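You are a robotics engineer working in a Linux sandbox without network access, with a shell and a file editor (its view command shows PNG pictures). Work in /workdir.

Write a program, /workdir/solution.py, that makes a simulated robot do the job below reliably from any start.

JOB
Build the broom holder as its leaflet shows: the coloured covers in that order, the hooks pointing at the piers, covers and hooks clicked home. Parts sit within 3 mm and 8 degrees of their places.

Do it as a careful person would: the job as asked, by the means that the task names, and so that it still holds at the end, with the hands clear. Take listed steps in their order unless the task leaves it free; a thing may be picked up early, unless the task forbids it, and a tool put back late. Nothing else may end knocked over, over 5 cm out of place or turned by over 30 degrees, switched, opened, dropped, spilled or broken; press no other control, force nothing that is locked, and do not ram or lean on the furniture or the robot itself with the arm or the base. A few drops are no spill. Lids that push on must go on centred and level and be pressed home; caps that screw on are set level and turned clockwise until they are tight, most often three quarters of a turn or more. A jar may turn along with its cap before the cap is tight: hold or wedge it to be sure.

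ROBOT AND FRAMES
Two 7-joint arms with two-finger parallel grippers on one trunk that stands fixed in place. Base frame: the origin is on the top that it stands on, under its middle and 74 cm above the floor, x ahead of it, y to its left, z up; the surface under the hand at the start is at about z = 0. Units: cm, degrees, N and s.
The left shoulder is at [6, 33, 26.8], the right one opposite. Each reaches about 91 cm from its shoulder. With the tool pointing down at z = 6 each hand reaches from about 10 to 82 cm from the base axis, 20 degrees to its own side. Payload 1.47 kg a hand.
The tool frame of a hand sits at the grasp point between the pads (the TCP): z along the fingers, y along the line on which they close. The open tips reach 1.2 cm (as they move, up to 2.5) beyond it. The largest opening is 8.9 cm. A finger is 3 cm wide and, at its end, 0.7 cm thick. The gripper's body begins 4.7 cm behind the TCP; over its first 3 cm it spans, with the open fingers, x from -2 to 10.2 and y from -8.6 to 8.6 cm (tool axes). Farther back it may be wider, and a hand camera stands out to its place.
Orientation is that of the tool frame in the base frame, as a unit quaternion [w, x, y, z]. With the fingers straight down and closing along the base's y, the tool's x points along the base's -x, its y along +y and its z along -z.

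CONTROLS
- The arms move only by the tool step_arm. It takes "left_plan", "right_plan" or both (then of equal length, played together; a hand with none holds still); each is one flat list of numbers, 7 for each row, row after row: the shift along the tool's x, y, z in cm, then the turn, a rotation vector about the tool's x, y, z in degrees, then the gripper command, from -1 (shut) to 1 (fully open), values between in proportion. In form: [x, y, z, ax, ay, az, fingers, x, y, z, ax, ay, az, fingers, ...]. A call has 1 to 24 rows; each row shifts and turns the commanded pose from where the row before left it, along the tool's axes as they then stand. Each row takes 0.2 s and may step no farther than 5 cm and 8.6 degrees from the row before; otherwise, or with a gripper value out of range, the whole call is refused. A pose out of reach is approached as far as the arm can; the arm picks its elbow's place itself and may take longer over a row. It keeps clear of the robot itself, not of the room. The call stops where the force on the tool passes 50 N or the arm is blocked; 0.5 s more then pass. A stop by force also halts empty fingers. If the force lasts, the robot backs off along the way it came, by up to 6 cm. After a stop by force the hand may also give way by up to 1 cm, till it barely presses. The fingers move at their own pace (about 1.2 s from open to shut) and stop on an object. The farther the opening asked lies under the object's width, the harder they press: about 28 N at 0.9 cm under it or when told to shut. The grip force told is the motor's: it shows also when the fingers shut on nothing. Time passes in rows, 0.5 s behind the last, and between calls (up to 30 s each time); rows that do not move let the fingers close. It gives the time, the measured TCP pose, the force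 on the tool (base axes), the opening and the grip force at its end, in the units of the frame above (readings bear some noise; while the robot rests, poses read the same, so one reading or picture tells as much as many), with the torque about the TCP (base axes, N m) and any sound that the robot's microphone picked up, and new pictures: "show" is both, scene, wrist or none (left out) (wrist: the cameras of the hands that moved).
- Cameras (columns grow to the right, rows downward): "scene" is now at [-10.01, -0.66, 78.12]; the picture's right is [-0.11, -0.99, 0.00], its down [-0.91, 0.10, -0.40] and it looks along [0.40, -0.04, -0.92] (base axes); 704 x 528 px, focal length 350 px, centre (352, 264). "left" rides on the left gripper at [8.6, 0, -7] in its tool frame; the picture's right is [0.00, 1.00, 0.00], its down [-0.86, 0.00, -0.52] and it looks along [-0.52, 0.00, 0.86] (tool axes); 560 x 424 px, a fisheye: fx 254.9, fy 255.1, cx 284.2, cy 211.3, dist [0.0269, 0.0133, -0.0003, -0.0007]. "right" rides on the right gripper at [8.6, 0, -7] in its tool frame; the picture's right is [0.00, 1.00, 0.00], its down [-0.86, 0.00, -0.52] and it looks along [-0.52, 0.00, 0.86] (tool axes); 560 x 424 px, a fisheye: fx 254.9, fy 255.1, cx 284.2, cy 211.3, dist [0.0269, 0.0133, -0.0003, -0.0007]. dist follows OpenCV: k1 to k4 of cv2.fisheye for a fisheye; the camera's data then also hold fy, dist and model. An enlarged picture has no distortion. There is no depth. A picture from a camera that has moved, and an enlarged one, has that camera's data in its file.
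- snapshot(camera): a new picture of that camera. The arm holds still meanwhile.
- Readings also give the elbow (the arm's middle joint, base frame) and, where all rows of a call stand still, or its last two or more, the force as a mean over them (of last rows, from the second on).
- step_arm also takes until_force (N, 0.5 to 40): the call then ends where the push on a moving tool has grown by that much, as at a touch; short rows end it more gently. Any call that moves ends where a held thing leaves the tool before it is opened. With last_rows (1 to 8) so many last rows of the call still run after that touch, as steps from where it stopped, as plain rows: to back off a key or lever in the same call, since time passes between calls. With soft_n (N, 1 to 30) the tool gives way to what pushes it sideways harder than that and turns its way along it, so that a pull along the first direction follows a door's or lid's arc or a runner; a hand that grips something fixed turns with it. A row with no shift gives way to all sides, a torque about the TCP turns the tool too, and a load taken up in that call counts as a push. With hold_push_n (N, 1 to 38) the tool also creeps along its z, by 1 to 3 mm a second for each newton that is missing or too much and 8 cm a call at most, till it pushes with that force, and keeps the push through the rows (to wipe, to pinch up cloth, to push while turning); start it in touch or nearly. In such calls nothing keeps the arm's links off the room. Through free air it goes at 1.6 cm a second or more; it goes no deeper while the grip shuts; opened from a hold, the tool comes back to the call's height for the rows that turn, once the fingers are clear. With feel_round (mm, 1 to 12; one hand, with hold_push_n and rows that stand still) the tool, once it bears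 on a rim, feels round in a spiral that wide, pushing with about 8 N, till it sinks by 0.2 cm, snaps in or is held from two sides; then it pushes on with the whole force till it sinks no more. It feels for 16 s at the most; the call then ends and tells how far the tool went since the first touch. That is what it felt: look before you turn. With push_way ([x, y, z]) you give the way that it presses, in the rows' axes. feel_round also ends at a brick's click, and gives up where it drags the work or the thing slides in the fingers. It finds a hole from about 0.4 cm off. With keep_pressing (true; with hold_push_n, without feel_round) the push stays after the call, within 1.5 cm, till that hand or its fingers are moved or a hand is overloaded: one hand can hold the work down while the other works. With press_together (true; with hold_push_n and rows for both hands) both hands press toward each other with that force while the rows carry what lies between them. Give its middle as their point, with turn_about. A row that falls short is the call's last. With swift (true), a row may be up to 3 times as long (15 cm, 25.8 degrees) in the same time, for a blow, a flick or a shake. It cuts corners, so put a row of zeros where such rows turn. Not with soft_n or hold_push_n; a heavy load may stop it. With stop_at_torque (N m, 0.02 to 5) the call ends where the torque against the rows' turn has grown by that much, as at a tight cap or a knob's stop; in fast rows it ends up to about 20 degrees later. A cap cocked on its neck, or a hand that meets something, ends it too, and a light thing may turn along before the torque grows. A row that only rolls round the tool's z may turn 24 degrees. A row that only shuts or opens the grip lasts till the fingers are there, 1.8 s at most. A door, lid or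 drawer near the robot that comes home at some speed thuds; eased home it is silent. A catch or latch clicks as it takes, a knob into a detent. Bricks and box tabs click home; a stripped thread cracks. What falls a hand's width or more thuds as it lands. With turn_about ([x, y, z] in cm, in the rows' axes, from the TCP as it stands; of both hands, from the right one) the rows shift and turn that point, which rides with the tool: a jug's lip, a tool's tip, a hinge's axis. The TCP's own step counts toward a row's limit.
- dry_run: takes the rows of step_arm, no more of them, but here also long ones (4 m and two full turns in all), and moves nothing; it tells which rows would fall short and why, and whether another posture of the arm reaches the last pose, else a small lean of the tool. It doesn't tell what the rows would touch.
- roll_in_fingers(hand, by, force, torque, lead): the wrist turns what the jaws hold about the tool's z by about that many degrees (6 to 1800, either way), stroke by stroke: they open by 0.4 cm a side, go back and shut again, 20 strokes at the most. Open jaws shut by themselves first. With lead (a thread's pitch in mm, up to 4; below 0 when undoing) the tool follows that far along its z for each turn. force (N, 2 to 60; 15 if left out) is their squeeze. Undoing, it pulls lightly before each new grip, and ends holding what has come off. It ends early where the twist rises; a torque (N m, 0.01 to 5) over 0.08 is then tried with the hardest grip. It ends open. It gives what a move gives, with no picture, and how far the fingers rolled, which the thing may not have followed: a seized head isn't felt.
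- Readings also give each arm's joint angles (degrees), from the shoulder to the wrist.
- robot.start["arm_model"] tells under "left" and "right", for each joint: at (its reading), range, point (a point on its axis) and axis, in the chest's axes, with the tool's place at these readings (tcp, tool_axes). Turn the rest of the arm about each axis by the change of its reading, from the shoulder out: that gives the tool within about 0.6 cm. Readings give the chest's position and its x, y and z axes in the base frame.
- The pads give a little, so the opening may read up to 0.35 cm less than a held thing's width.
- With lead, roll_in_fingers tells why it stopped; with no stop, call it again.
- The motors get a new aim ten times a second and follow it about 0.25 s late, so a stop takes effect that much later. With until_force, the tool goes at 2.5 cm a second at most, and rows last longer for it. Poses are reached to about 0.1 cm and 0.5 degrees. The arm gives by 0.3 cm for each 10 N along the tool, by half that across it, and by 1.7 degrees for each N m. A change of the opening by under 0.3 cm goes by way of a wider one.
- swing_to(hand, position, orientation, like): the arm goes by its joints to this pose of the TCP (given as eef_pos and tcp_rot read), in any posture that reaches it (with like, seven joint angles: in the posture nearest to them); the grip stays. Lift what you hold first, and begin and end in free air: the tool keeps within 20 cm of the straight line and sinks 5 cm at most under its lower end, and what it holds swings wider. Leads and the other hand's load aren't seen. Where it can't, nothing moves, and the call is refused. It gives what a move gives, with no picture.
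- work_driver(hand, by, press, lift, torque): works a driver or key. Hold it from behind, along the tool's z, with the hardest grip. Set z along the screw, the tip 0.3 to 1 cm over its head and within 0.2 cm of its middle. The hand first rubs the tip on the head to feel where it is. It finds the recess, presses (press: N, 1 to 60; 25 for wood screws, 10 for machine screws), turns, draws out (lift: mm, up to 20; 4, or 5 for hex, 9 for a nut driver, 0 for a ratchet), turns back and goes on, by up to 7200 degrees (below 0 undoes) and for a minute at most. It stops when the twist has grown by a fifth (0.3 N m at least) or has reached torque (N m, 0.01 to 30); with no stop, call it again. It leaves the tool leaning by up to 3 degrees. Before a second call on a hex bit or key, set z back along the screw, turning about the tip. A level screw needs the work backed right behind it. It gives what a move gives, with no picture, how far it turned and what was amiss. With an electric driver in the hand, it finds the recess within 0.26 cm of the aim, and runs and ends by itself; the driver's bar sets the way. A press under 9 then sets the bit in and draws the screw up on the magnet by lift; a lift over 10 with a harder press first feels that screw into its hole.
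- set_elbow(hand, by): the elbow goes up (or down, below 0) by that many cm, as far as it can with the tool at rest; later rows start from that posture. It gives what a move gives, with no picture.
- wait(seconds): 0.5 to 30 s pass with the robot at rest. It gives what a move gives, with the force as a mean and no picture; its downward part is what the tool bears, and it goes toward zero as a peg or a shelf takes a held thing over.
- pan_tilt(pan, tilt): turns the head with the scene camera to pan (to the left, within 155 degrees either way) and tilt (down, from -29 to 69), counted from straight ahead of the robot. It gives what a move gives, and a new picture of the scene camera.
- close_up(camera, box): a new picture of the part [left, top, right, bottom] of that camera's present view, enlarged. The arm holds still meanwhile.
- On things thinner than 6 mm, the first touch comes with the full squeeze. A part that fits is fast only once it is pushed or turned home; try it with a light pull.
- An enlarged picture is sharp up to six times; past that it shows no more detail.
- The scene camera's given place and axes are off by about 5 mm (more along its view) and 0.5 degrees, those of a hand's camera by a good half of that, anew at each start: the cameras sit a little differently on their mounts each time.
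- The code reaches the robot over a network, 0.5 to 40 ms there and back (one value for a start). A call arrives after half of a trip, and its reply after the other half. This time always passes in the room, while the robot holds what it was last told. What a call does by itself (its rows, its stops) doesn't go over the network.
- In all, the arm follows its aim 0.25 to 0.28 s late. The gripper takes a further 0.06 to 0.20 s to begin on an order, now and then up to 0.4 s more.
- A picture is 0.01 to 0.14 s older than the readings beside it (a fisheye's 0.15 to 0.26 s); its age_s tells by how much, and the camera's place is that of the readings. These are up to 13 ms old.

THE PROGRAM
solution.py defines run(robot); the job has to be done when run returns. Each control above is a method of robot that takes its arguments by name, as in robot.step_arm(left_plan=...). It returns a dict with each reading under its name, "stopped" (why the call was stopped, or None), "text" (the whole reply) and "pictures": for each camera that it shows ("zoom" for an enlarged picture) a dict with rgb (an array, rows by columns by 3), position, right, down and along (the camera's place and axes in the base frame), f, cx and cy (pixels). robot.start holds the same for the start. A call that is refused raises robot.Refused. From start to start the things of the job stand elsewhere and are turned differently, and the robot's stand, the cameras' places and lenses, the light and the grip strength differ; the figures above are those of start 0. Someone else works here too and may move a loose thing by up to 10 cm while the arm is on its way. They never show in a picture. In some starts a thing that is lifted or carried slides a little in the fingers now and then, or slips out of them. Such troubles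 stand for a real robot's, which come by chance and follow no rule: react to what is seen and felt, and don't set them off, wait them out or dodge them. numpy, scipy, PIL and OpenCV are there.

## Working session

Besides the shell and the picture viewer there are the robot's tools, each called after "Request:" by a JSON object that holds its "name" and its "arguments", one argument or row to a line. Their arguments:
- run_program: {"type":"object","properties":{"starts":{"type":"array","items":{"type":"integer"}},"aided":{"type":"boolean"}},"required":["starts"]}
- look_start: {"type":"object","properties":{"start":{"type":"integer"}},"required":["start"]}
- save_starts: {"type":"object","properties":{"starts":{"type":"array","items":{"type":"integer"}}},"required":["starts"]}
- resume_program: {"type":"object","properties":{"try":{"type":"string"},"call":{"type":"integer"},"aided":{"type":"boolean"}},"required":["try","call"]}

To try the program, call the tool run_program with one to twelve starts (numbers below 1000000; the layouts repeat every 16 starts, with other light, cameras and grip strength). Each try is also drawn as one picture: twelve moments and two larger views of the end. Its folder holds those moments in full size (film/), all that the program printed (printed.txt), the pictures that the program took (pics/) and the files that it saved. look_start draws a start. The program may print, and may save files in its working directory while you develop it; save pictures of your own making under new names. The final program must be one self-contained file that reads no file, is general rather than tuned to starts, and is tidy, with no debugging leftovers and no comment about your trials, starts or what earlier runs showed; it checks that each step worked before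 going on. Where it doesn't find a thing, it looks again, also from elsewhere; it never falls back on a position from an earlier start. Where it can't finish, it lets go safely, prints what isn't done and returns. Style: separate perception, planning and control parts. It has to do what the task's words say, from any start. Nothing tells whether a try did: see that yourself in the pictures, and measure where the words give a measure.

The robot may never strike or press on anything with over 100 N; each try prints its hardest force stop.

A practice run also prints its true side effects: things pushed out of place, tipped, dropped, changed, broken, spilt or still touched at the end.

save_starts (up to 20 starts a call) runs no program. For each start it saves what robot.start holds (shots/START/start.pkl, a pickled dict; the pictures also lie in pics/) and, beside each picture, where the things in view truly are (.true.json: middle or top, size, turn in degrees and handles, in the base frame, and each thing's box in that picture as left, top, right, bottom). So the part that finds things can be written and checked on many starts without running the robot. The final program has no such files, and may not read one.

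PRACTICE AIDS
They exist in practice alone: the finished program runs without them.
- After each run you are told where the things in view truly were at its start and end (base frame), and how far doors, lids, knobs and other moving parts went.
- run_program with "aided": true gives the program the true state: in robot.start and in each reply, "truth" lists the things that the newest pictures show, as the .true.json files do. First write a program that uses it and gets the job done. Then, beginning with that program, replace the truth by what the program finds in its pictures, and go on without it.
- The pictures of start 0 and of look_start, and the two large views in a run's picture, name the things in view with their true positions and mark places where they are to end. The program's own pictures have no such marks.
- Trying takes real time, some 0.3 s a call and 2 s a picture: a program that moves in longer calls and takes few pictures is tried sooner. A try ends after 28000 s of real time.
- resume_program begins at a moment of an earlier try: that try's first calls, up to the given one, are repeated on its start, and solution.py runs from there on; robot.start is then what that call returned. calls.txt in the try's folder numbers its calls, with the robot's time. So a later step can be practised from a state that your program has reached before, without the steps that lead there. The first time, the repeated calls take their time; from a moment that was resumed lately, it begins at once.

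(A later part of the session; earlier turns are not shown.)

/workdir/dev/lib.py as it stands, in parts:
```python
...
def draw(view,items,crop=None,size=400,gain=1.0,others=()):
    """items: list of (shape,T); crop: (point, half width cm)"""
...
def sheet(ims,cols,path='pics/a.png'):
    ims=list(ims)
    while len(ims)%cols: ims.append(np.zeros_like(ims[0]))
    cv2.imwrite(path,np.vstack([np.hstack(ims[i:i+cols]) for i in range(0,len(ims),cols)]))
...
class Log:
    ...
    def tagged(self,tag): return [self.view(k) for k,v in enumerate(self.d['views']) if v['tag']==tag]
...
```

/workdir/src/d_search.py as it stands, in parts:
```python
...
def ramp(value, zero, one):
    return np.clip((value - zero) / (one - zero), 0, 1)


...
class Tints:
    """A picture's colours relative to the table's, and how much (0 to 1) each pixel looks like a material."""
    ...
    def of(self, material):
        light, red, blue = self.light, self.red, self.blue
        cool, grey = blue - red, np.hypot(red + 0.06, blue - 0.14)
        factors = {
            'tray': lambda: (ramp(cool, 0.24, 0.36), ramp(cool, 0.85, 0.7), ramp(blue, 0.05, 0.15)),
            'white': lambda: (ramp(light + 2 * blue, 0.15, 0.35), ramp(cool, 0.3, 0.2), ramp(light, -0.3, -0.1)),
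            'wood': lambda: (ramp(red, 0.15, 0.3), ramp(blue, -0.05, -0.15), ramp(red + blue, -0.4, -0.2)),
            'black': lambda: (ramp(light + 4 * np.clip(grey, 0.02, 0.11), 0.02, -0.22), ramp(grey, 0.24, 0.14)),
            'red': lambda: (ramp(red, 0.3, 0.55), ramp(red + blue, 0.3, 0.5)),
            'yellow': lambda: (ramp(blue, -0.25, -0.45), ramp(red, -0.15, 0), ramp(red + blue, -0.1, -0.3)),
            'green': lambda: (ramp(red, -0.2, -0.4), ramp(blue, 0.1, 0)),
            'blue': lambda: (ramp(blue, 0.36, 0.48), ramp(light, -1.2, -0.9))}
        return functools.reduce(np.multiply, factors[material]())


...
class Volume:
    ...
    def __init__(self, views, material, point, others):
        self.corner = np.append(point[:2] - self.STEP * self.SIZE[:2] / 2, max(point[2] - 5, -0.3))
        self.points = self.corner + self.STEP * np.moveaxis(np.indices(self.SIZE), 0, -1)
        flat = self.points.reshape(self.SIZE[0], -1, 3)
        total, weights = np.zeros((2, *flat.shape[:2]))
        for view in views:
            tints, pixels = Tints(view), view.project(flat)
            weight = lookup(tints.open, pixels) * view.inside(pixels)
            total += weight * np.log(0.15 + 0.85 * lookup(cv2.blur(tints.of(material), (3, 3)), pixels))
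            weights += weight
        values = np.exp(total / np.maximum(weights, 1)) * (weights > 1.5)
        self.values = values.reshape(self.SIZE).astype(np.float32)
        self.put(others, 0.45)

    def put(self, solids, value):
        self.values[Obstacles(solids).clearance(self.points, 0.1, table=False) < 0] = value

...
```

```bash
cd /workdir && for f in dev/lib.py dev/debug.py dev/collect.py dev/v1.py dev/v2.py dev/v3.py dev/v4.py tl.py mo.py; do echo "#### $f"; cat $f; done; ls runs/009_start96 runs/009_start96/pics | head -80; cat runs/009_start96/printed.txt
```

```text
#### dev/lib.py
import glob,pickle,sys,time,os
for f in sorted(glob.glob('/workdir/src/*.py')): exec(compile(open(f).read(),f,'exec'))
def q2T(q,p):
    T=shift(*p); T[:3,:3]=Rotation.from_quat([q[1],q[2],q[3],q[0]]).as_matrix(); return T
def draw(view,items,crop=None,size=400,gain=1.0,others=()):
    """items: list of (shape,T); crop: (point, half width cm)"""
    im=np.clip(255*(view.image/255)**(1/gain),0,255).astype(np.uint8)[:,:,::-1].copy()
    if crop is not None:
        c=view.project(np.array(crop[0],float)); w=crop[1]*view.scale(np.array(crop[0],float))
    else: c=view.size/2; w=view.size[0]/2
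    s=size/2/w
    M=np.array([[s,0,size/2-s*c[0]],[0,s,size/2-s*c[1]]])
    im=cv2.warpAffine(im,M,(size,size),flags=cv2.INTER_CUBIC)
    for shape,T in items:
        P,n,c_=expected_edges(view,shape,T,others,spacing=max(1.5,4/s))
        for u in view.project(carry(T,P))@M[:,:2].T+M[:,2]:
            x,y=int(round(u[0])),int(round(u[1]))
            if 0<=x<size and 0<=y<size: im[y,x]=(0,255,0); im[y,max(x-1,0)]=(0,255,0)
    return im
def sheet(ims,cols,path='pics/a.png'):
    ims=list(ims)
    while len(ims)%cols: ims.append(np.zeros_like(ims[0]))
    cv2.imwrite(path,np.vstack([np.hstack(ims[i:i+cols]) for i in range(0,len(ims),cols)]))
np.set_printoptions(precision=3,suppress=True,linewidth=200)
def source(pic,mount):
    c=HandCamera(pic,np.eye(4)); c.mount=mount; return c
def survey(run):
    d=pickle.load(open(sorted(glob.glob(f'/workdir/runs/*{run}/survey.pkl'))[-1],'rb')); m={}
    vs=[]
    for v in d['views']:
        w=View(v['pic'],v['tool'],m.setdefault(v['hand'],source(v['pic'],v['mount'])),placed(finger_solids(v['width'])+PALM[:1],v['tool'])); w.hand=v['hand']; vs.append(w)
    return vs,d
def truth(layout):
    import json
    seen={}
    for c in ['scene','left','right']:
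        for t in json.load(open(f'/workdir/shots/{layout%16}/pics/000_{c}.true.json'))['things']: seen[(t['name'],tuple(t['centre']))]=t
    return list(seen.values())
KINDS={k.name:k for k in (AXLES,ROLLERS,COVERS,HOOKS)}
class Log:
    def __init__(self,run):
        self.dir=sorted(glob.glob(f'/workdir/runs/*{run}/log.pkl'))[-1]; self.d=d=pickle.load(open(self.dir,'rb')); self.events=d['events']; self.src={}
    def view(self,k):
        v=self.d['views'][k]; pic=dict(v['pic'],rgb=cv2.imdecode(v['png'],1)); h=self.d['hands'][v['hand']]
        if v['hand'] not in self.src:
            p0=next(x for x in self.d['views'] if x['hand']==v['hand'])
            self.src[v['hand']]=source(dict(p0['pic'],rgb=np.zeros((424,560,3))),h['mount']); self.src[v['hand']].table_hue=h['hue']
        tool=shift(*(h['offset']-v['offset']))@v['tool']
        w=View(pic,tool,self.src[v['hand']],placed(finger_solids(v['width'])+PALM[:1],tool)); w.hand=v['hand']; w.point=v['point']; w.tag=v['tag']; w.width=v['width']; return w
    def tagged(self,tag): return [self.view(k) for k,v in enumerate(self.d['views']) if v['tag']==tag]
    def tags(self): return list(dict.fromkeys(v['tag'] for v in self.d['views']))
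    def world(self,st=None):
        st=st or self.events[0][1]; s=self.d['start']
        w=World(HEAD_STAND+Arm(s,'left').column+Arm(s,'right').column)
        w.rail,w.leaflet,w.trays,w.spots=st['rail'],st['leaflet'],st['trays'],st['spots']; w.cloths=[Solid(c) for c in st['cloths']]
        w.loose=[Part(KINDS[n],T,c) for n,T,c in st['loose']]; w.fitted=[Part(KINDS[n],T,c) for n,T,c in st['fitted']]
        return w
#### dev/debug.py
# ---- development wrappers (not part of the final program)
import pickle,time
np.set_printoptions(precision=2,suppress=True,linewidth=200)
LOG=dict(views=[],events=[]); T0=time.time(); TAG=['']
def say(*a): print(f'[{time.time()-T0:4.0f} c{Link.n}]',*a,flush=True)
Link.n=0
_call=Link.call
def call(self,control,**kw):
    try: r=_call(self,control,**kw)
    except self.robot.Refused as e:
        say('REFUSED',control,kw.get('hand'),np.round(kw.get('position',0),1),str(e)[:200]); raise
    Link.n+=1; self.last=r
    for l in r['text'].splitlines():
        if l.lower().startswith('heard'): say('   ',l)
    return r
Link.call=call
_view=Hand.view
def view(self,point=None,radius=None):
    v=_view(self,point,radius); pic=self.link.last['pictures']; pic=pic.get('zoom') or pic[self.name]
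    v.index=len(LOG['views']); v.hand=self.name
    LOG['views'].append(dict(pic={k:x for k,x in pic.items() if k!='rgb'},png=cv2.imencode('.png',pic['rgb'])[1],hand=self.name,tool=v.tool,offset=self.offset.copy(),width=self.width,point=point,tag=TAG[0],call=Link.n))
    return v
Hand.view=view
def dump(job):
    w=job.world
    LOG['hands']={h.name:dict(mount=h.camera.mount,hue=h.camera.table_hue,offset=h.offset) for h in job.hands}
    LOG['start']={k:v for k,v in job.link.robot.start.items() if k!='pictures'}
    pickle.dump(LOG,open('log.pkl','wb'))
def state(w):
    return dict(rail=w.rail,leaflet=w.leaflet,trays=list(w.trays or []),cloths=[c.corners for c in w.cloths],spots=list(w.spots),loose=[(p.kind.name,p.pose,p.colour) for p in w.loose],fitted=[(p.kind.name,p.pose,p.colour) for p in w.fitted])
#### dev/collect.py
def run(robot):
    job=Job(robot); w=job.world
    try:
        job.begin(); job.survey()
        say('rail',w.rail[:3,3],heading(w.rail[:3,0]).round(1),job.colours,[(h.offset) for h in job.hands],len(w.loose))
        LOG['events'].append(('survey',state(w)))
        R=job.hands[1]; done=[]
        for k,spot in enumerate(w.spots[:6]):
            if any(np.linalg.norm((spot-d)[:2])<3.0 for d in done): continue
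            TAG[0]=f'spot{k}'; done.append(spot)
            vs=job.look(R,spot,5.5,4)
            if len(vs)<4: say('few views',spot,len(vs))
    finally: dump(job)
    say('end')
#### dev/v1.py
exec(open('/workdir/dev/lib.py').read())
ims=[]
for run in sys.argv[1:]:
    L=Log(run); print(np.array(L.world().spots).T.round(1))
    for tag in L.tags()[1:]:
        for v in L.tagged(tag):
            t=Tints(v); k=t.of('black')*t.open
            ims.append(np.hstack([draw(v,[],None,240,1.5),cv2.resize((np.dstack([k]*3)*255).astype(np.uint8),(240,240))]))
sheet(ims,4)
#### dev/v2.py
exec(open('/workdir/dev/lib.py').read())
ims=[]
for run in sys.argv[1:]:
    L=Log(run); w=L.world(); tr=[t for t in truth(int(run.split('start')[1])) if 'hook' in t['name']]
    for tag in L.tags()[1:]:
        vs=L.tagged(tag); p=vs[0].point; t0=time.time(); find_parts.log=[]
        Ts=find_parts(vs,HOOKS,'black',p,w.near(p,10),2)
        print(run,tag,p.round(1),round(time.time()-t0,1),find_parts.log)
        for T in Ts:
            c=carry(T,(0,0,2.25)); t=min(tr,key=lambda t:np.linalg.norm(t['centre']-c))
            print('     ',c.round(2),round(heading(T[:3,0])),round(angle_between(T[:3,2],Z)),'|',(t['centre'],t['yaw'],t['tilt']) if np.linalg.norm(t['centre']-c)<1.5 else '')
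        ims+=[draw(v,[(HOOK,T) for T in Ts],(p,3.8),200,1.5) for v in vs]
sheet(ims,8)
#### dev/v3.py
exec(open('/workdir/dev/lib.py').read())
for run in sys.argv[1:]:
    L=Log(run); w=L.world(); vs=[v for v in L.tagged('') if v.point is None]
    w.take_stock(TopView(vs,w.tall_things())); print(run,len(w.loose)); print(np.array(w.spots).T.round(1))
#### dev/v4.py
exec(open('/workdir/dev/lib.py').read())
L=Log(sys.argv[1]); w=L.world(); ims=[]
for tag in sys.argv[2:]:
    vs=L.tagged(tag); p=vs[0].point; o=w.near(p,10)
    V=Volume(vs,'black',p,o); H=V.poses(HOOKS,5)
    for f,T in H:
        U,s=fit_shape(vs,HOOK,T,FREE_DOUBT,(0.3,0.2,0.1,0.06),o); print(round(f,2),carry(T,(0,0,2.25)),T[:3,2],T[:3,1],'->',round(s,2),carry(U,(0,0,2.25)),U[:3,1],carry(U,HOOK.corners)[:,2].min().round(2))
    for v in vs:
        ims.append(draw(v,[(HOOK,H[0][1])],(p,3.8),200,1.5)); t=Tints(v); im=v.image; v.image=np.dstack([t.of('black')*255]*3); ims.append(draw(v,[(HOOK,H[0][1])],(p,3.8),200,1)); v.image=im
sheet(ims,8)
#### tl.py
import json,glob
for s in range(16):
    seen={}
    for c in ['scene','left','right']:
        d=json.load(open(f'shots/{s}/pics/000_{c}.true.json'))
        for t in d['things']:
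            seen[(t['name'],tuple(t['centre']))]=t
    print('---',s)
    by={}
    for k,t in sorted(seen.items()):
        by.setdefault(t['name'],[]).append(t)
    for n,l in by.items():
        if n=='steel axle': print('  axle',l[0]['centre'],l[-1]['centre'],len(l),[t['tilt'] for t in l])
        elif n=='rubber roller': print('  roller',[(t['centre'],t['tilt']) for t in l])
        elif n=='cloth hook': print('  hook',[(t['centre'],t['yaw'],t['tilt'],t['foot_top_z']) for t in l])
        else: print('  ',n,[(t['centre'],t['yaw'],t['tilt']) for t in l], [k for k in l[0] if k not in ('name','centre','size','yaw','tilt','foot_top_z','box')] or '')
#### mo.py
import sys,cv2,numpy as np
# usage: mo.py out cols size files... (suffix :r rotates 180)
out,cols,size=sys.argv[1],int(sys.argv[2]),int(sys.argv[3])
ims=[]
for f in sys.argv[4:]:
    rot=f.endswith(':r'); f=f[:-2] if rot else f
    im=cv2.imread(f)
    if rot: im=im[::-1,::-1].copy()
    s=size/max(im.shape[:2]); im=cv2.resize(im,None,fx=s,fy=s,interpolation=cv2.INTER_AREA if s<1 else cv2.INTER_CUBIC)
    cv2.putText(im,f.split('/')[-1][:-4],(3,14),0,0.45,(0,255,255),1)
    ims.append(im)
h=max(i.shape[0] for i in ims);w=max(i.shape[1] for i in ims)
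ims=[np.pad(i,((0,h-i.shape[0]),(0,w-i.shape[1]),(0,0))) for i in ims]
while len(ims)%cols: ims.append(np.zeros_like(ims[0]))
cv2.imwrite(out,np.vstack([np.hstack(ims[i:i+cols]) for i in range(0,len(ims),cols)]))
runs/009_start96:
calls.txt
film
film.png
log.pkl
pics
printed.txt
solution.py

runs/009_start96/pics:
000_left.json
000_left.png
000_right.json
000_right.png
000_scene.json
000_scene.png
008_left.json
008_left.png
011_left.json
011_left.png
015_left.json
015_left.png
018_left.json
018_left.png
022_left.json
022_left.png
025_left.json
025_left.png
029_zoom.json
029_zoom.png
033_zoom.json
033_zoom.png
036_zoom.json
036_zoom.png
040_zoom.json
040_zoom.png
044_zoom.json
044_zoom.png
051_right.json
051_right.png
055_right.json
055_right.png
058_right.json
058_right.png
062_right.json
062_right.png
066_right.json
066_right.png
069_right.json
069_right.png
073_zoom.json
073_zoom.png
077_zoom.json
077_zoom.png
080_zoom.json
080_zoom.png
084_zoom.json
084_zoom.png
088_zoom.json
088_zoom.png
092_zoom.json
092_zoom.png
095_zoom.json
095_zoom.png
100_zoom.json
100_zoom.png
105_zoom.json
105_zoom.png
108_zoom.json
108_zoom.png
111_zoom.json
111_zoom.png
115_zoom.json
115_zoom.png
119_zoom.json
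119_zoom.png
124_zoom.json
124_zoom.png
130_zoom.json
130_zoom.png
[ 140 c72] rail [27.22 -5.19  0.  ] -91.3 ['red', 'yellow', 'green', 'blue'] [array([ 0.  ,  0.  , -0.01]), array([-0.01,  0.02, -0.1 ])] 12
[ 262 c155] end
```

View /workdir/start0/pics/000_scene.png

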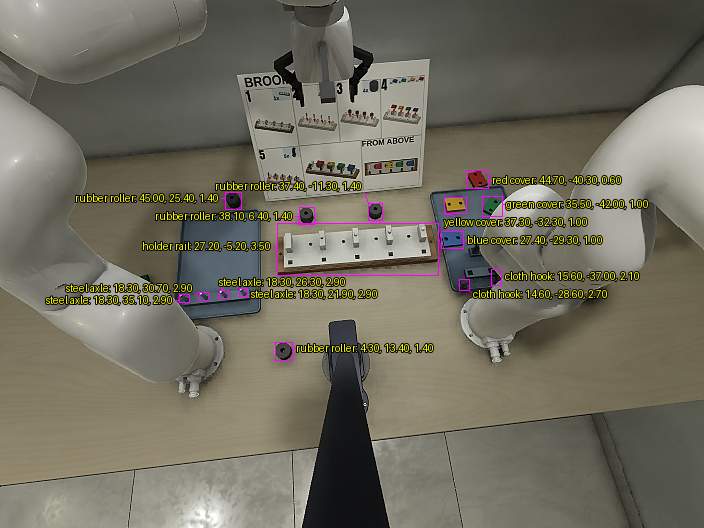

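```bash
cd /workdir && time python3 dev/v4.py start96 spot1 spot4 && python3 tl.py | grep -E "^---|hook"
```

```text
0.82 [ 23.088 -48.421   0.927] [ 0.537 -0.837 -0.104] [0.522 0.233 0.821] -> 0.44 [ 23.068 -48.554   1.092] [0.563 0.319 0.763] 0.05
0.82 [ 23.124 -48.58    0.937] [ 0.523 -0.85  -0.058] [0.851 0.518 0.089] -> 0.46 [ 23.137 -48.632   1.069] [ 0.868  0.495 -0.019] 0.29
0.81 [ 23.297 -48.566   1.008] [ 0.588 -0.808 -0.028] [ 0.087  0.097 -0.991] -> 0.44 [ 23.22  -48.598   1.152] [ 0.137  0.039 -0.99 ] -0.31
0.81 [ 23.303 -48.406   1.045] [ 0.574 -0.812 -0.101] [-0.268 -0.07  -0.961] -> 0.35 [ 23.301 -48.502   1.114] [-0.264 -0.062 -0.962] -0.64
0.81 [ 23.307 -48.514   0.848] [ 0.65  -0.755 -0.081] [0.128 0.003 0.992] -> 0.35 [ 23.324 -48.54    0.855] [ 0.076 -0.067  0.995] 0.14
0.81 [ 22.897 -47.227  -0.086] [ 0.1    0.08  -0.992] [-0.119 -0.989 -0.092] -> 0.35 [ 22.877 -47.2    -0.249] [-0.094 -0.989 -0.114] -2.67
0.81 [ 22.987 -47.362  -0.146] [ 0.295 -0.009 -0.955] [-0.94  -0.185 -0.288] -> 0.34 [ 22.989 -47.394  -0.182] [-0.939 -0.153 -0.309] -2.78
0.8 [ 22.969 -47.441  -0.32 ] [-0.186  0.036  0.982] [-0.978  0.084 -0.189] -> 0.36 [ 23.027 -47.385  -0.397] [-0.969  0.165 -0.184] -2.68
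0.8 [ 22.954 -47.468  -0.643] [ 0.29   0.039 -0.956] [-0.928 -0.233 -0.291] -> 0.35 [ 22.976 -47.458  -0.568] [-0.904 -0.291 -0.315] -3.17
0.8 [ 23.014 -48.539   0.959] [ 0.483 -0.874 -0.061] [0.739 0.369 0.563] -> 0.41 [ 23.096 -48.563   1.007] [0.688 0.343 0.64 ] -0.01
--- 0
  hook [([14.6, -28.6, 2.7], 1.0, 0, [0.4, 4.9]), ([15.6, -37.0, 2.1], 0.0, 84, [1.0, 3.1]), ([15.7, -44.7, 2.7], 75.0, 0, [0.4, 4.9])]
--- 1
  hook [([16.2, -27.4, 2.3], 17.0, 0, [0.0, 4.5]), ([29.3, -18.4, 2.3], -87.0, 0, [0.0, 4.5]), ([29.4, -33.7, 2.8], -94.0, 0, [0.5, 5.0])]
--- 2
  hook [([17.8, -52.8, 2.3], -10.0, 0, [0.0, 4.5]), ([23.2, -39.1, 2.3], -59.0, 0, [0.0, 4.5]), ([29.3, -59.4, 2.7], -126.0, 0, [0.4, 4.9])]
--- 3
  hook [([16.3, -28.1, 2.3], -63.0, 0, [0.0, 4.5]), ([25.7, -37.8, 1.2], 98.0, 94, [0.2, 2.1]), ([28.6, -19.6, 2.3], -143.0, 0, [0.0, 4.5])]
--- 4
  hook [([10.6, -22.9, 2.3], -153.0, 0, [0.0, 4.5]), ([16.3, -23.7, 1.5], -123.0, 74, [0.1, 2.9]), ([19.5, -40.1, 2.7], -79.0, 0, [0.4, 4.9])]
--- 5
  hook [([17.6, -46.0, 0.8], -145.0, 94, [-0.2, 1.7]), ([25.9, -50.4, 2.7], 93.0, 0, [0.4, 4.9]), ([26.1, -29.2, 2.3], 153.0, 0, [0.0, 4.5])]
--- 6
  hook [([24.2, -36.8, 1.4], 104.0, 69, [-0.6, 3.3]), ([25.4, -45.7, 2.7], 104.0, 0, [0.4, 4.9]), ([28.1, -41.5, 2.8], -89.0, 0, [0.5, 5.0])]
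--- 7
  hook [([11.0, -42.7, 0.8], -103.0, 94, [-0.2, 1.7]), ([16.8, -43.4, 2.3], 78.0, 0, [0.0, 4.5]), ([28.4, -29.3, 1.0], -149.0, 98, [-0.4, 2.5])]
--- 8
  hook [([21.7, -26.6, 2.3], -157.0, 0, [0.0, 4.5]), ([27.7, -46.5, 1.0], 3.0, 98, [-0.4, 2.5]), ([28.2, -31.5, 2.8], -90.0, 0, [0.5, 5.0])]
--- 9
  hook [([15.7, -26.8, 0.7], 47.0, 75, [-1.0, 2.4]), ([20.6, -20.0, 2.7], -124.0, 0, [0.4, 4.9]), ([24.5, -39.8, 2.3], 64.0, 0, [0.0, 4.5])]
--- 10
  hook [([17.9, -21.9, 2.3], 74.0, 0, [0.0, 4.5]), ([19.3, -27.4, 2.3], -105.0, 0, [0.0, 4.5]), ([31.1, -14.6, 2.3], -168.0, 0, [0.0, 4.5])]
--- 11
  hook [([15.0, -32.2, 0.7], 19.0, 75, [-1.0, 2.4]), ([20.2, -40.6, 2.7], -68.0, 0, [0.4, 4.9]), ([21.5, -20.6, 2.3], -18.0, 0, [0.0, 4.5])]
--- 12
  hook [([14.6, -23.2, 2.3], 168.0, 0, [0.0, 4.5]), ([16.7, -32.4, 2.3], 170.0, 0, [0.0, 4.5]), ([25.8, -32.4, 2.7], -12.0, 0, [0.4, 4.9])]
--- 13
  hook [([12.9, -48.2, 2.3], -59.0, 0, [0.0, 4.5]), ([28.8, -41.1, 2.8], -89.0, 0, [0.5, 5.0]), ([31.1, -33.9, 2.7], -80.0, 0, [0.4, 4.9])]
--- 14
  hook [([9.4, -14.4, 2.3], -66.0, 0, [0.0, 4.5]), ([12.3, -10.3, 2.3], 61.0, 0, [0.0, 4.5]), ([28.2, -21.5, 2.8], -90.0, 0, [0.5, 5.0])]
--- 15
  hook [([17.6, -26.5, 2.3], 94.0, 0, [0.0, 4.5]), ([25.6, -32.2, 2.7], 42.0, 0, [0.4, 4.9]), ([29.8, -18.7, 0.8], 50.0, 94, [-0.2, 1.7])]
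real	0m6.258s
user	0m6.193s
sys	0m1.271s
```

View /workdir/pics/a.png

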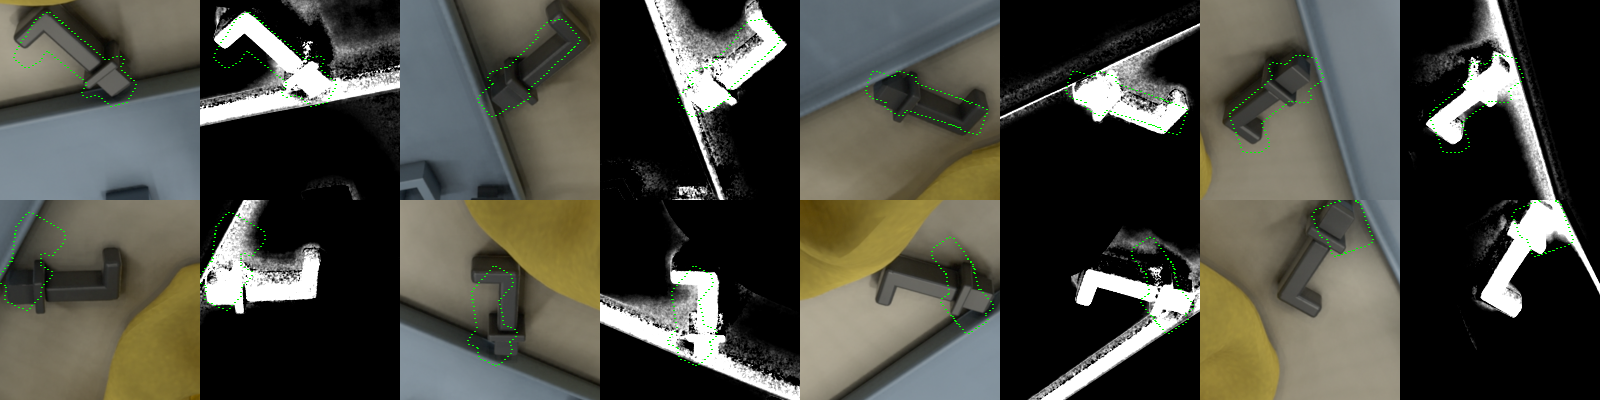

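```bash
cd /workdir && cat dev/exp2.py; cat runs/006_start0/printed.txt | cut -c1-260 | head -70
```

```text
def tip(w): return -2.99+np.sqrt(5.5**2-(w/2-0.9)**2)
def G(w): return w/4.45-1
def extra(): return [l for l in S['r']['text'].split('\n') if not l.startswith(('left_','right_','chest','head','t:','left joints','right joints'))]
def mv(robot,h,p,R,g,step=4.5,rest=0,**kw):
    p0,R0=pose(h); rv=Rot.from_matrix(R0.T@R).as_rotvec(degrees=True); d=np.array(p)-p0
    n=int(max(np.ceil(np.linalg.norm(d)/step),np.ceil(np.linalg.norm(rv)/8),1)); rows=[];Rc=R0
    for i in range(min(n,24-rest)):
        rows+=list(Rc.T@d/n)+list(rv/n)+[g]; Rc=Rc@Rot.from_rotvec(rv/n,degrees=True).as_matrix()
    rows+=[0,0,0,0,0,0,g]*rest
    S['r']=r=robot.step_arm(**{h+'_plan':[float(v) for v in rows]},**kw)
    p1,R1=pose(h)
    print(f"t{r['t']} mv err",(p1-p).round(2),Rot.from_matrix(R1@R.T).as_rotvec(degrees=True).round(1),'F',r[h+'_contact_force'],'w',r[h+'_grip_width'],r[h+'_gripper_force'],kw,r['stopped'],extra())
def grip(robot,h,g,n=1,**kw):
    S['r']=r=robot.step_arm(**{h+'_plan':[0,0,0,0,0,0,g]*n},**kw)
    print(f"t{r['t']} grip",g,r[h+'_eef_pos'],'F',r[h+'_contact_force'],'w',r[h+'_grip_width'],r[h+'_gripper_force'],kw,r['stopped'],extra())
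def truth(robot,name):
    r=robot.snapshot(camera='scene')
    print('   TRUTH',[(t['centre'],t['yaw'],t['tilt'],t['foot_top_z']) for t in r['truth']['things' ] if name in t['name']] if isinstance(r['truth'],dict) else [(t['centre'],t['yaw'],t['tilt'],t['foot_top_z']) for t in r['truth'] if name in t['name']])
def transfer(robot,h,src,Rs,dst,Rd,w,wo,tipz_src,tipz_dst,name,depth,push):
    a=np.array([src[0],src[1],tipz_src+tip(w)]); b=np.array([dst[0],dst[1],tipz_dst+tip(w)]); up=np.array([0,0,1.])
    print('=====',name)
    sw(robot,h,a+12*up,Rs); grip(robot,h,G(wo))
    mv(robot,h,a+4*up,Rs,G(wo),rest=2); mv(robot,h,a+4*up,Rs,G(wo),rest=2); shot(robot,h,zbox(3,(284,240)))
    mv(robot,h,a,Rs,G(wo),step=1,until_force=4); mv(robot,h,a,Rs,G(wo),rest=2)
    grip(robot,h,-1); grip(robot,h,-1,2); shot(robot,h,zbox(4,(284,240)))
    mv(robot,h,a+3*up,Rs,-1,step=1);mv(robot,h,a+13*up,Rs,-1)
    sw(robot,h,b+10*up,Rd)
    for i in range(3): mv(robot,h,b+(depth+0.4)*up,Rd,-1,rest=2,step=2)
    shot(robot,h,zbox(4,(284,240)))
    mv(robot,h,b-0.3*up,Rd,-1,step=0.25,until_force=4)
    grip(robot,h,-1,3)
    if push:
        mv(robot,h,b-0.8*up,Rd,-1,step=0.08,until_force=push); grip(robot,h,-1,3)
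    shot(robot,h,zbox(4,(284,240)))
    grip(robot,h,G(wo)); mv(robot,h,b+10*up,Rd,G(wo),step=2)
    truth(robot,name)

def noise(robot,h):
    aim=np.array([37.,-25,15]); R=Rz(180)@DOWN
    sw(robot,h,aim,R); settle(robot)
    def rep(tag):
        p,R1=pose(h); print(tag,(p-aim).round(2),Rot.from_matrix(R1@R.T).as_rotvec(degrees=True).round(2))
    rep('swing')
    for d,n,rest,kw in [((0,0,-2),1,0,{}),((0,0,0),1,0,{}),((0,0,0),4,0,{}),((0,0,-2),8,0,{}),((0,0,0),4,0,{}),((0,0,-.5),2,1,{}),((0,0,-.5),2,1,{}),((0,0,-.5),2,1,{}),((0,0,-.1),1,1,{}),((0,0,-.1),1,1,{}),((.1,0,0),1,1,{}),((.1,0,0),1,1,{}),((0,.05,0),1,1,{}),((0,.05,0),1,1,{}),((0,.02,0),1,1,{}),((0,0,3),1,1,{}),((0,0,-1),5,0,{'until_force':5}),((0,0,-1),5,0,{'until_force':5}),((0,0,-1),20,0,{'until_force':5}),((0,0,3),1,1,{}),((0,0,-1),5,0,{'soft_n':2}),((0,0,-1),5,0,{'soft_n':2})]:
        aim=aim+d
        S['r']=robot.step_arm(**{h+'_plan':[float(v) for v in (list(R.T@np.array(d)/n)+[0,0,0,1])*n+[0,0,0,0,0,0,1]*rest]},**kw); rep(str((d,n,rest,kw)))
    settle(robot); rep('wait')
    swing(robot,h,aim,R,S['r'][h+'_joint angles']); rep('swing'); settle(robot); rep('wait')
def run(robot):
    S['r']=robot.start
    Rr=Rz(-91.33); o=np.array([27.25,-5.12,0])
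    sw(robot,'left',[12,72,30],Rz(-100)@DOWN)
    noise(robot,'right')
    transfer(robot,'right',[44.7,-40.3],Rz(-168)@DOWN,o+Rr@[-9.5,1.4,0],Rr@Rz(180)@DOWN,3.8,5.3,0.2,6.1,'red',0.9,35)
    sw(robot,'right',*lookpose([28.9,4.4,6],20,0,-25)); settle(robot); shot(robot,'right',zbox(5))
    save()
like [-81. -16.  -0. 122.  -0.  74.  -1.]
swing left p [11.96, 72.0, 30.03] q [0.0, 0.767, 0.642, 0.0] j [-78.1, -16.4, -2.8, 121.9, -0.8, 74.5, -0.7] el [5.2, 29.96, 56.1] F [-0.8, 0.2, 0.0] w 5.0 st None
like [ 14. -23.  -0. 153.   0.  50.  14.]
swing right p [36.98, -24.96, 15.04] q [0.004, 1.0, 0.002, -0.001] j [14.0, -23.3, 0.8, 153.2, 0.0, 50.2, 14.5] el [-0.76, -34.47, 55.83] F [-0.8, 0.5, 0.7] w 8.87 st None
swing [ 0.01 -0.01  0.01] [-0.23  0.11  0.11]
((0, 0, -2), 1, 0, {}) [ 0.07  0.05 -0.15] [0.   0.23 0.11]
((0, 0, 0), 1, 0, {}) [ 0.11  0.07 -0.12] [ 0.11 -0.    0.11]
((0, 0, 0), 4, 0, {}) [ 0.11  0.07 -0.12] [ 0.11 -0.    0.11]
((0, 0, -2), 8, 0, {}) [ 0.06 -0.02  0.  ] [ 0.11 -0.    0.11]
((0, 0, 0), 4, 0, {}) [ 0.05 -0.02  0.02] [ 0.11 -0.    0.11]
((0, 0, -0.5), 2, 1, {}) [0.02 0.   0.02] [ 0.11 -0.    0.11]
((0, 0, -0.5), 2, 1, {}) [-0.04 -0.01  0.02] [ 0.11 -0.    0.11]
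((0, 0, -0.5), 2, 1, {}) [-0.06  0.    0.04] [ 0.11 -0.    0.11]
((0, 0, -0.1), 1, 1, {}) [-0.02  0.    0.02] [ 0.11 -0.    0.11]
((0, 0, -0.1), 1, 1, {}) [ 0.   -0.02  0.  ] [ 0.11 -0.    0.11]
((0.1, 0, 0), 1, 1, {}) [-0.1  -0.02  0.01] [ 0.11 -0.    0.11]
((0.1, 0, 0), 1, 1, {}) [-0.09 -0.02  0.  ] [ 0.11 -0.    0.11]
((0, 0.05, 0), 1, 1, {}) [-0.09 -0.07  0.  ] [ 0.11 -0.    0.11]
((0, 0.05, 0), 1, 1, {}) [-0.06 -0.03 -0.01] [ 0.11 -0.    0.11]
((0, 0.02, 0), 1, 1, {}) [-0.06 -0.05 -0.01] [ 0.11 -0.    0.11]
((0, 0, 3), 1, 1, {}) [-0.04  0.05  0.  ] [ 0.11 -0.11  0.11]
((0, 0, -1), 5, 0, {'until_force': 5}) [-0.09 -0.04  0.  ] [ 0.11 -0.    0.11]
((0, 0, -1), 5, 0, {'until_force': 5}) [-0.02 -0.04  0.01] [ 0.11 -0.    0.11]
((0, 0, -1), 20, 0, {'until_force': 5}) [ 0.01  0.02 -0.04] [ 0.11 -0.    0.11]
((0, 0, 3), 1, 1, {}) [ 0.1  -0.01  0.01] [ 0.11 -0.11  0.11]
((0, 0, -1), 5, 0, {'soft_n': 2}) [ 0.1  -0.02 -0.02] [ 0.11 -0.    0.11]
((0, 0, -1), 5, 0, {'soft_n': 2}) [ 0.14 -0.01 -0.01] [ 0.11 -0.    0.11]
wait [ 0.14 -0.01  0.01] [ 0.11 -0.    0.11]
swing right p [37.2, -24.87, 10.31] q [-0.001, 1.0, 0.001, 0.0] j [13.6, -16.3, 1.0, 156.7, 0.6, 39.6, 14.0] el [2.97, -34.07, 56.48] F [-0.9, -0.5, -0.1] w 8.87 st None
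swing [0.   0.01 0.01] [ 0.11 -0.    0.11]
wait [0. 0. 0.] [ 0.11 -0.    0.11]
===== red
like [-11.  -8.  -0. 140.   0.  48. -23.]
swing right p [44.72, -40.35, 14.6] q [0.001, 0.994, 0.105, -0.001] j [-9.9, -7.7, -0.9, 139.9, -0.3, 47.9, -22.6] el [7.1, -33.52, 56.78] F [0.1, -0.1, 0.4] w 8.87 st None
t109.7 grip 0.1910112359550562 [44.73, -40.3, 14.59] F [0.0, 0.4, -0.2] w 5.29 0.1 {} None []
t111.0 mv err [ 0.    0.05 -0.15] [-0.1  0.1  0.1] F [0.1, 0.4, 0.2] w 5.29 0.0 {} None []
t112.1 mv err [-0.02 -0.06  0.09] [0.5 0.  0.1] F [0.1, 0.0, 0.5] w 5.29 0.1 {} None []
t114.3 mv err [-0.02  0.06 -0.03] [ 0.  -0.2 -0.3] F [0.0, 0.3, 0.0] w 5.29 0.1 {'until_force': 4} None []
t115.5 mv err [-0.01 -0.04  0.13] [-0.2 -0.1  0.1] F [-0.3, 0.2, -0.1] w 5.29 0.0 {} None []
t116.8 grip -1 [44.69, -40.34, 2.76] F [-0.2, 0.1, 0.1] w 3.8 27.5 {} None []
t117.7 grip -1 [44.69, -40.34, 2.76] F [0.7, -0.1, 0.8] w 3.8 27.7 {} None []
t118.9 mv err [-0.01  0.05 -0.04] [-0.1  0.2  0.1] F [0.3, -0.5, -0.3] w 3.8 27.5 {} None []
t120.0 mv err [-0.09 -0.04 -0.01] [0.3 0.  0.1] F [-0.5, -0.4, -0.4] w 3.8 27.9 {} None []
like [ 59.  -3.   0. 128.   0.  55. 150.]
swing right p [28.79, 4.37, 18.47] q [-0.001, -0.7, 0.714, 0.0] j [46.1, -3.2, 12.3, 127.8, 0.8, 55.3, 149.1] el [7.57, -30.02, 56.12] F [0.1, -0.3, 1.1] w 3.8 st None
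t126.1 mv err [ 0.09 -0.11 -0.01] [ 0.2 -0.3 -0.3] F [-0.1, -0.2, 0.0] w 3.8 28.3 {} None []
t127.2 mv err [0.03 0.02 0.  ] [0.2 0.2 0.1] F [-0.2, 0.3, -1.4] w 3.8 27.8 {} None []
t128.4 mv err [0.01 0.03 0.09] [-0.3  0.3  0.2] F [0.6, 0.4, -0.4] w 3.8 27.6 {} None []
t130.2 mv err [-0.01  0.02  0.51] [-0.1  0.1 -0.3] F [0.6, 1.1, -1.6] w 3.8 27.8 {'until_force': 4} stopped in row 7 (right hand): the force on the tool changed by as much as was asked; the commanded pose now lies on the row's line, as far along as the tool go
t131.4 grip -1 [28.85, 4.4, 8.74] F [-0.2, -1.5, -1.7] w 3.8 27.5 {} None []
t134.5 mv err [0.06 0.21 1.01] [ 0.4 -0.2 -0.1] F [-3.2, -7.3, 17.6] w 3.8 28.1 {'until_force': 35} None []
t135.7 grip -1 [28.93, 4.55, 8.73] F [-3.2, -6.8, 17.6] w 3.8 27.9 {} None []
t137.2 grip 0.1910112359550562 [28.94, 4.6, 8.73] F [0.5, 0.2, 0.2] w 5.29 0.0 {} None ['heard: pop']
t138.8 mv err [-0.16 -0.1  -0.84] [-0.  -0.3  0.4] F [0.1, 0.7, 0.7] w 5.29 0.0 {} None []
   TRUTH [([29.0, 4.6, 6.5], 88.0, 2, [5.9, 7.2])]
like [ 73.  -7.   2. 143. -36.  43. -78.]
swing right p [23.04, 4.39, 14.36] q [0.215, 0.001, 0.977, 0.001] j [72.1, -7.1, 2.9, 142.9, -35.8, 43.3, -78.6] el [6.46, -31.44, 56.59] F [-0.5, -0.3, -0.2] w 5.29 st None
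```

```bash
cd /workdir && python3 - <<'E'
import re
p='src/d_search.py'; s=open(p).read()
s=s.replace("""        self.put(others, 0.45)

""","""        self.put(others, 0.45)
        self.values[self.points[..., 2] < -0.1] = -1

""")
s=s.replace("'black': lambda: (ramp(light + 4 * np.clip(grey, 0.02, 0.11), 0.02, -0.22), ramp(grey, 0.24, 0.14)),",
"'black': lambda: (ramp(light + 4 * np.clip(grey, 0.02, 0.11), 0.02, -0.22), ramp(grey, 0.24, 0.14)),\n            'dark': lambda: (ramp(light + 3 * np.clip(grey, 0.02, 0.11), 0.15, -0.3), ramp(grey, 0.3, 0.2)),")
open(p,'w').write(s)
E
cat > dev/v5.py <<'E'
exec(open('/workdir/dev/lib.py').read())
L=Log(sys.argv[1]); ims=[]
for tag in sys.argv[2:]:
    for v in L.tagged(tag):
        t=Tints(v); p=v.point; im=v.image
        ims.append(draw(v,[],(p,3.8),200,1.5))
        for lay in (ramp(t.light,-1.2,0.3),ramp(t.blue-t.red,-0.3,0.6),t.of('dark')):
            v.image=np.dstack([lay*255]*3); ims.append(draw(v,[],(p,3.8),200,1))
        v.image=im
sheet(ims,8)
E
python3 dev/v5.py start96 spot1 spot4
```

```text
(no output)
```

View /workdir/pics/a.png

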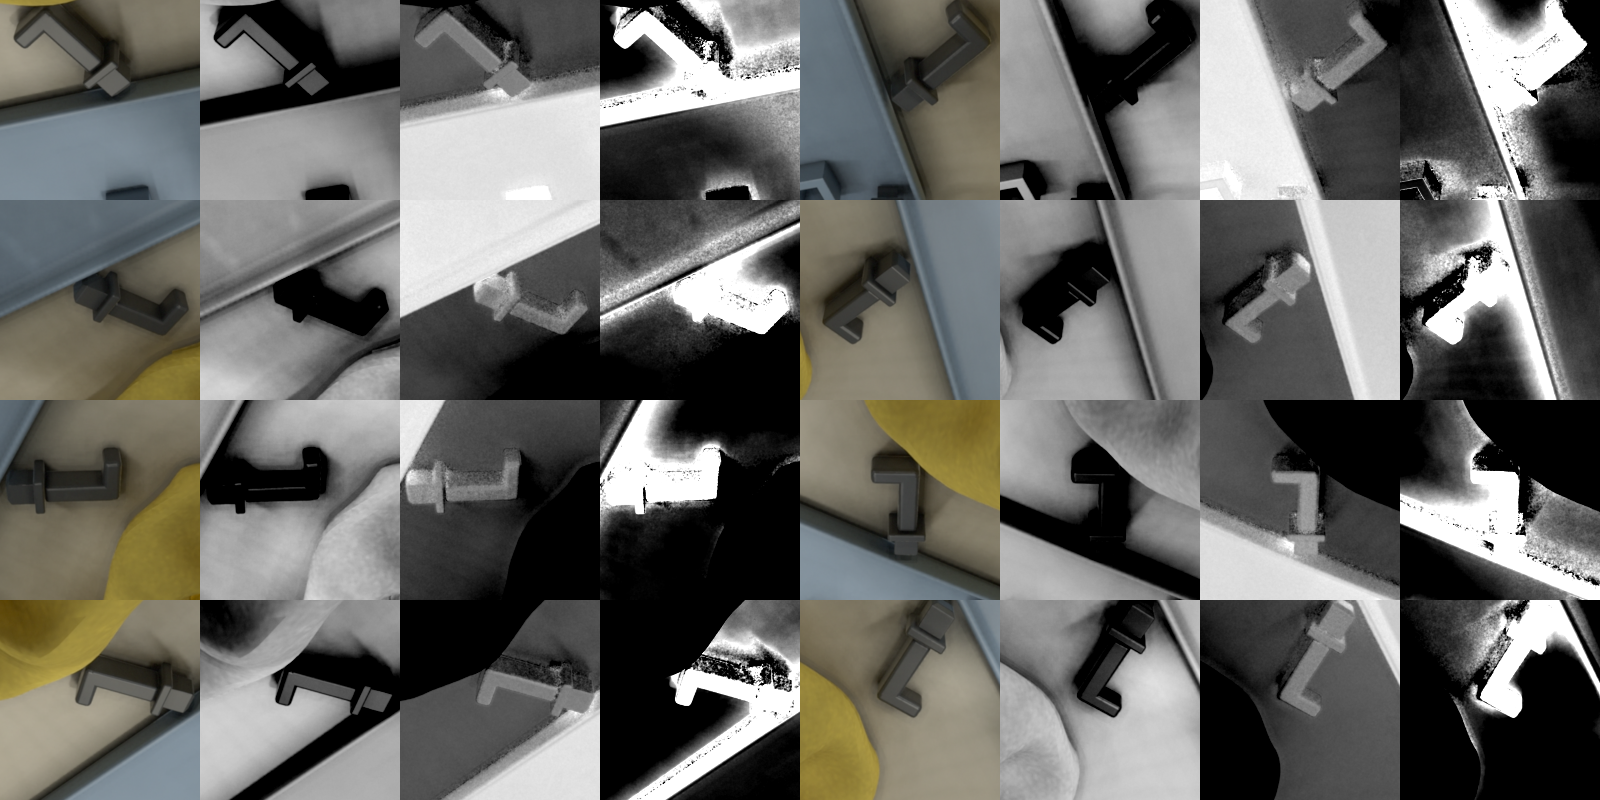

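```bash
cd /workdir && python3 - <<'E'
p='src/d_search.py'; s=open(p).read()
s=s.replace("'dark': lambda: (ramp(light + 3 * np.clip(grey, 0.02, 0.11), 0.15, -0.3), ramp(grey, 0.3, 0.2)),",
"'dark': lambda: (ramp(light + 4 * np.clip(grey, 0.02, 0.12), 0.0, -0.4), ramp(cool, 0.5, 0.35), ramp(red, 0.5, 0.3)),")
open(p,'w').write(s)
E
sed -i "s/HOOKS,'black'/HOOKS,'dark'/" dev/v2.py; python3 dev/v2.py start96 start115
```

```text
start96 spot0 [ 16.  -44.8   2.2] 5.1 [(np.float64(1.22), [0.95]), (0, [])]
      [ 15.99 -44.76   2.61] 74 0 | ([15.7, -44.7, 2.7], 75.0, 0)
start96 spot1 [ 22.8 -47.2   2. ] 5.9 [(np.float64(1.22), [1.05]), (np.float64(0.54), [0.54])]
      [ 23.   -48.89   0.7 ] 135 94 | 
start96 spot2 [ 14.5 -37.2   2.1] 5.5 [(np.float64(1.18), [0.96]), (0, [])]
      [ 15.49 -37.38   2.05] -15 84 | ([15.6, -37.0, 2.1], 0.0, 84)
start96 spot3 [ 14.5 -29.    2.2] 5.2 [(np.float64(1.2), [0.95]), (np.float64(0.59), [0.56])]
      [ 14.66 -29.     2.63] 1 1 | ([14.6, -28.6, 2.7], 1.0, 0)
start96 spot4 [ 24. -50.   2.] 6.5 [(np.float64(1.22), [1.06]), (np.float64(0.71), [0.68])]
      [ 23.01 -48.89   0.7 ] 111 94 | 
start96 spot5 [ 23.5 -34.    2.3] 3.1 [(np.float64(1.13), [0.81]), (0, [])]
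      [ 23.28 -33.99   2.71] -89 1 | 
start115 spot0 [ 28.2 -19.5   2.1] 4.5 [(np.float64(1.32), [1.04]), (0, [])]
      [ 28.32 -19.26   2.27] -143 1 | ([28.6, -19.6, 2.3], -143.0, 0)
start115 spot1 [ 34.5 -38.    1.8] 4.9 [(np.float64(1.2), [1.02]), (np.float64(0.57), [0.53])]
      [ 34.69 -38.57   1.52] -164 75 | 
start115 spot2 [ 25.2 -38.8   1.8] 4.7 [(np.float64(1.15), [1.04]), (0, [])]
      [ 25.27 -37.77   1.14] 85 94 | ([25.7, -37.8, 1.2], 98.0, 94)
start115 spot3 [ 16.2 -28.    2.3] 4.1 [(np.float64(1.23), [1.01]), (0, [])]
      [ 15.97 -28.22   2.32] -63 1 | ([16.3, -28.1, 2.3], -63.0, 0)
```

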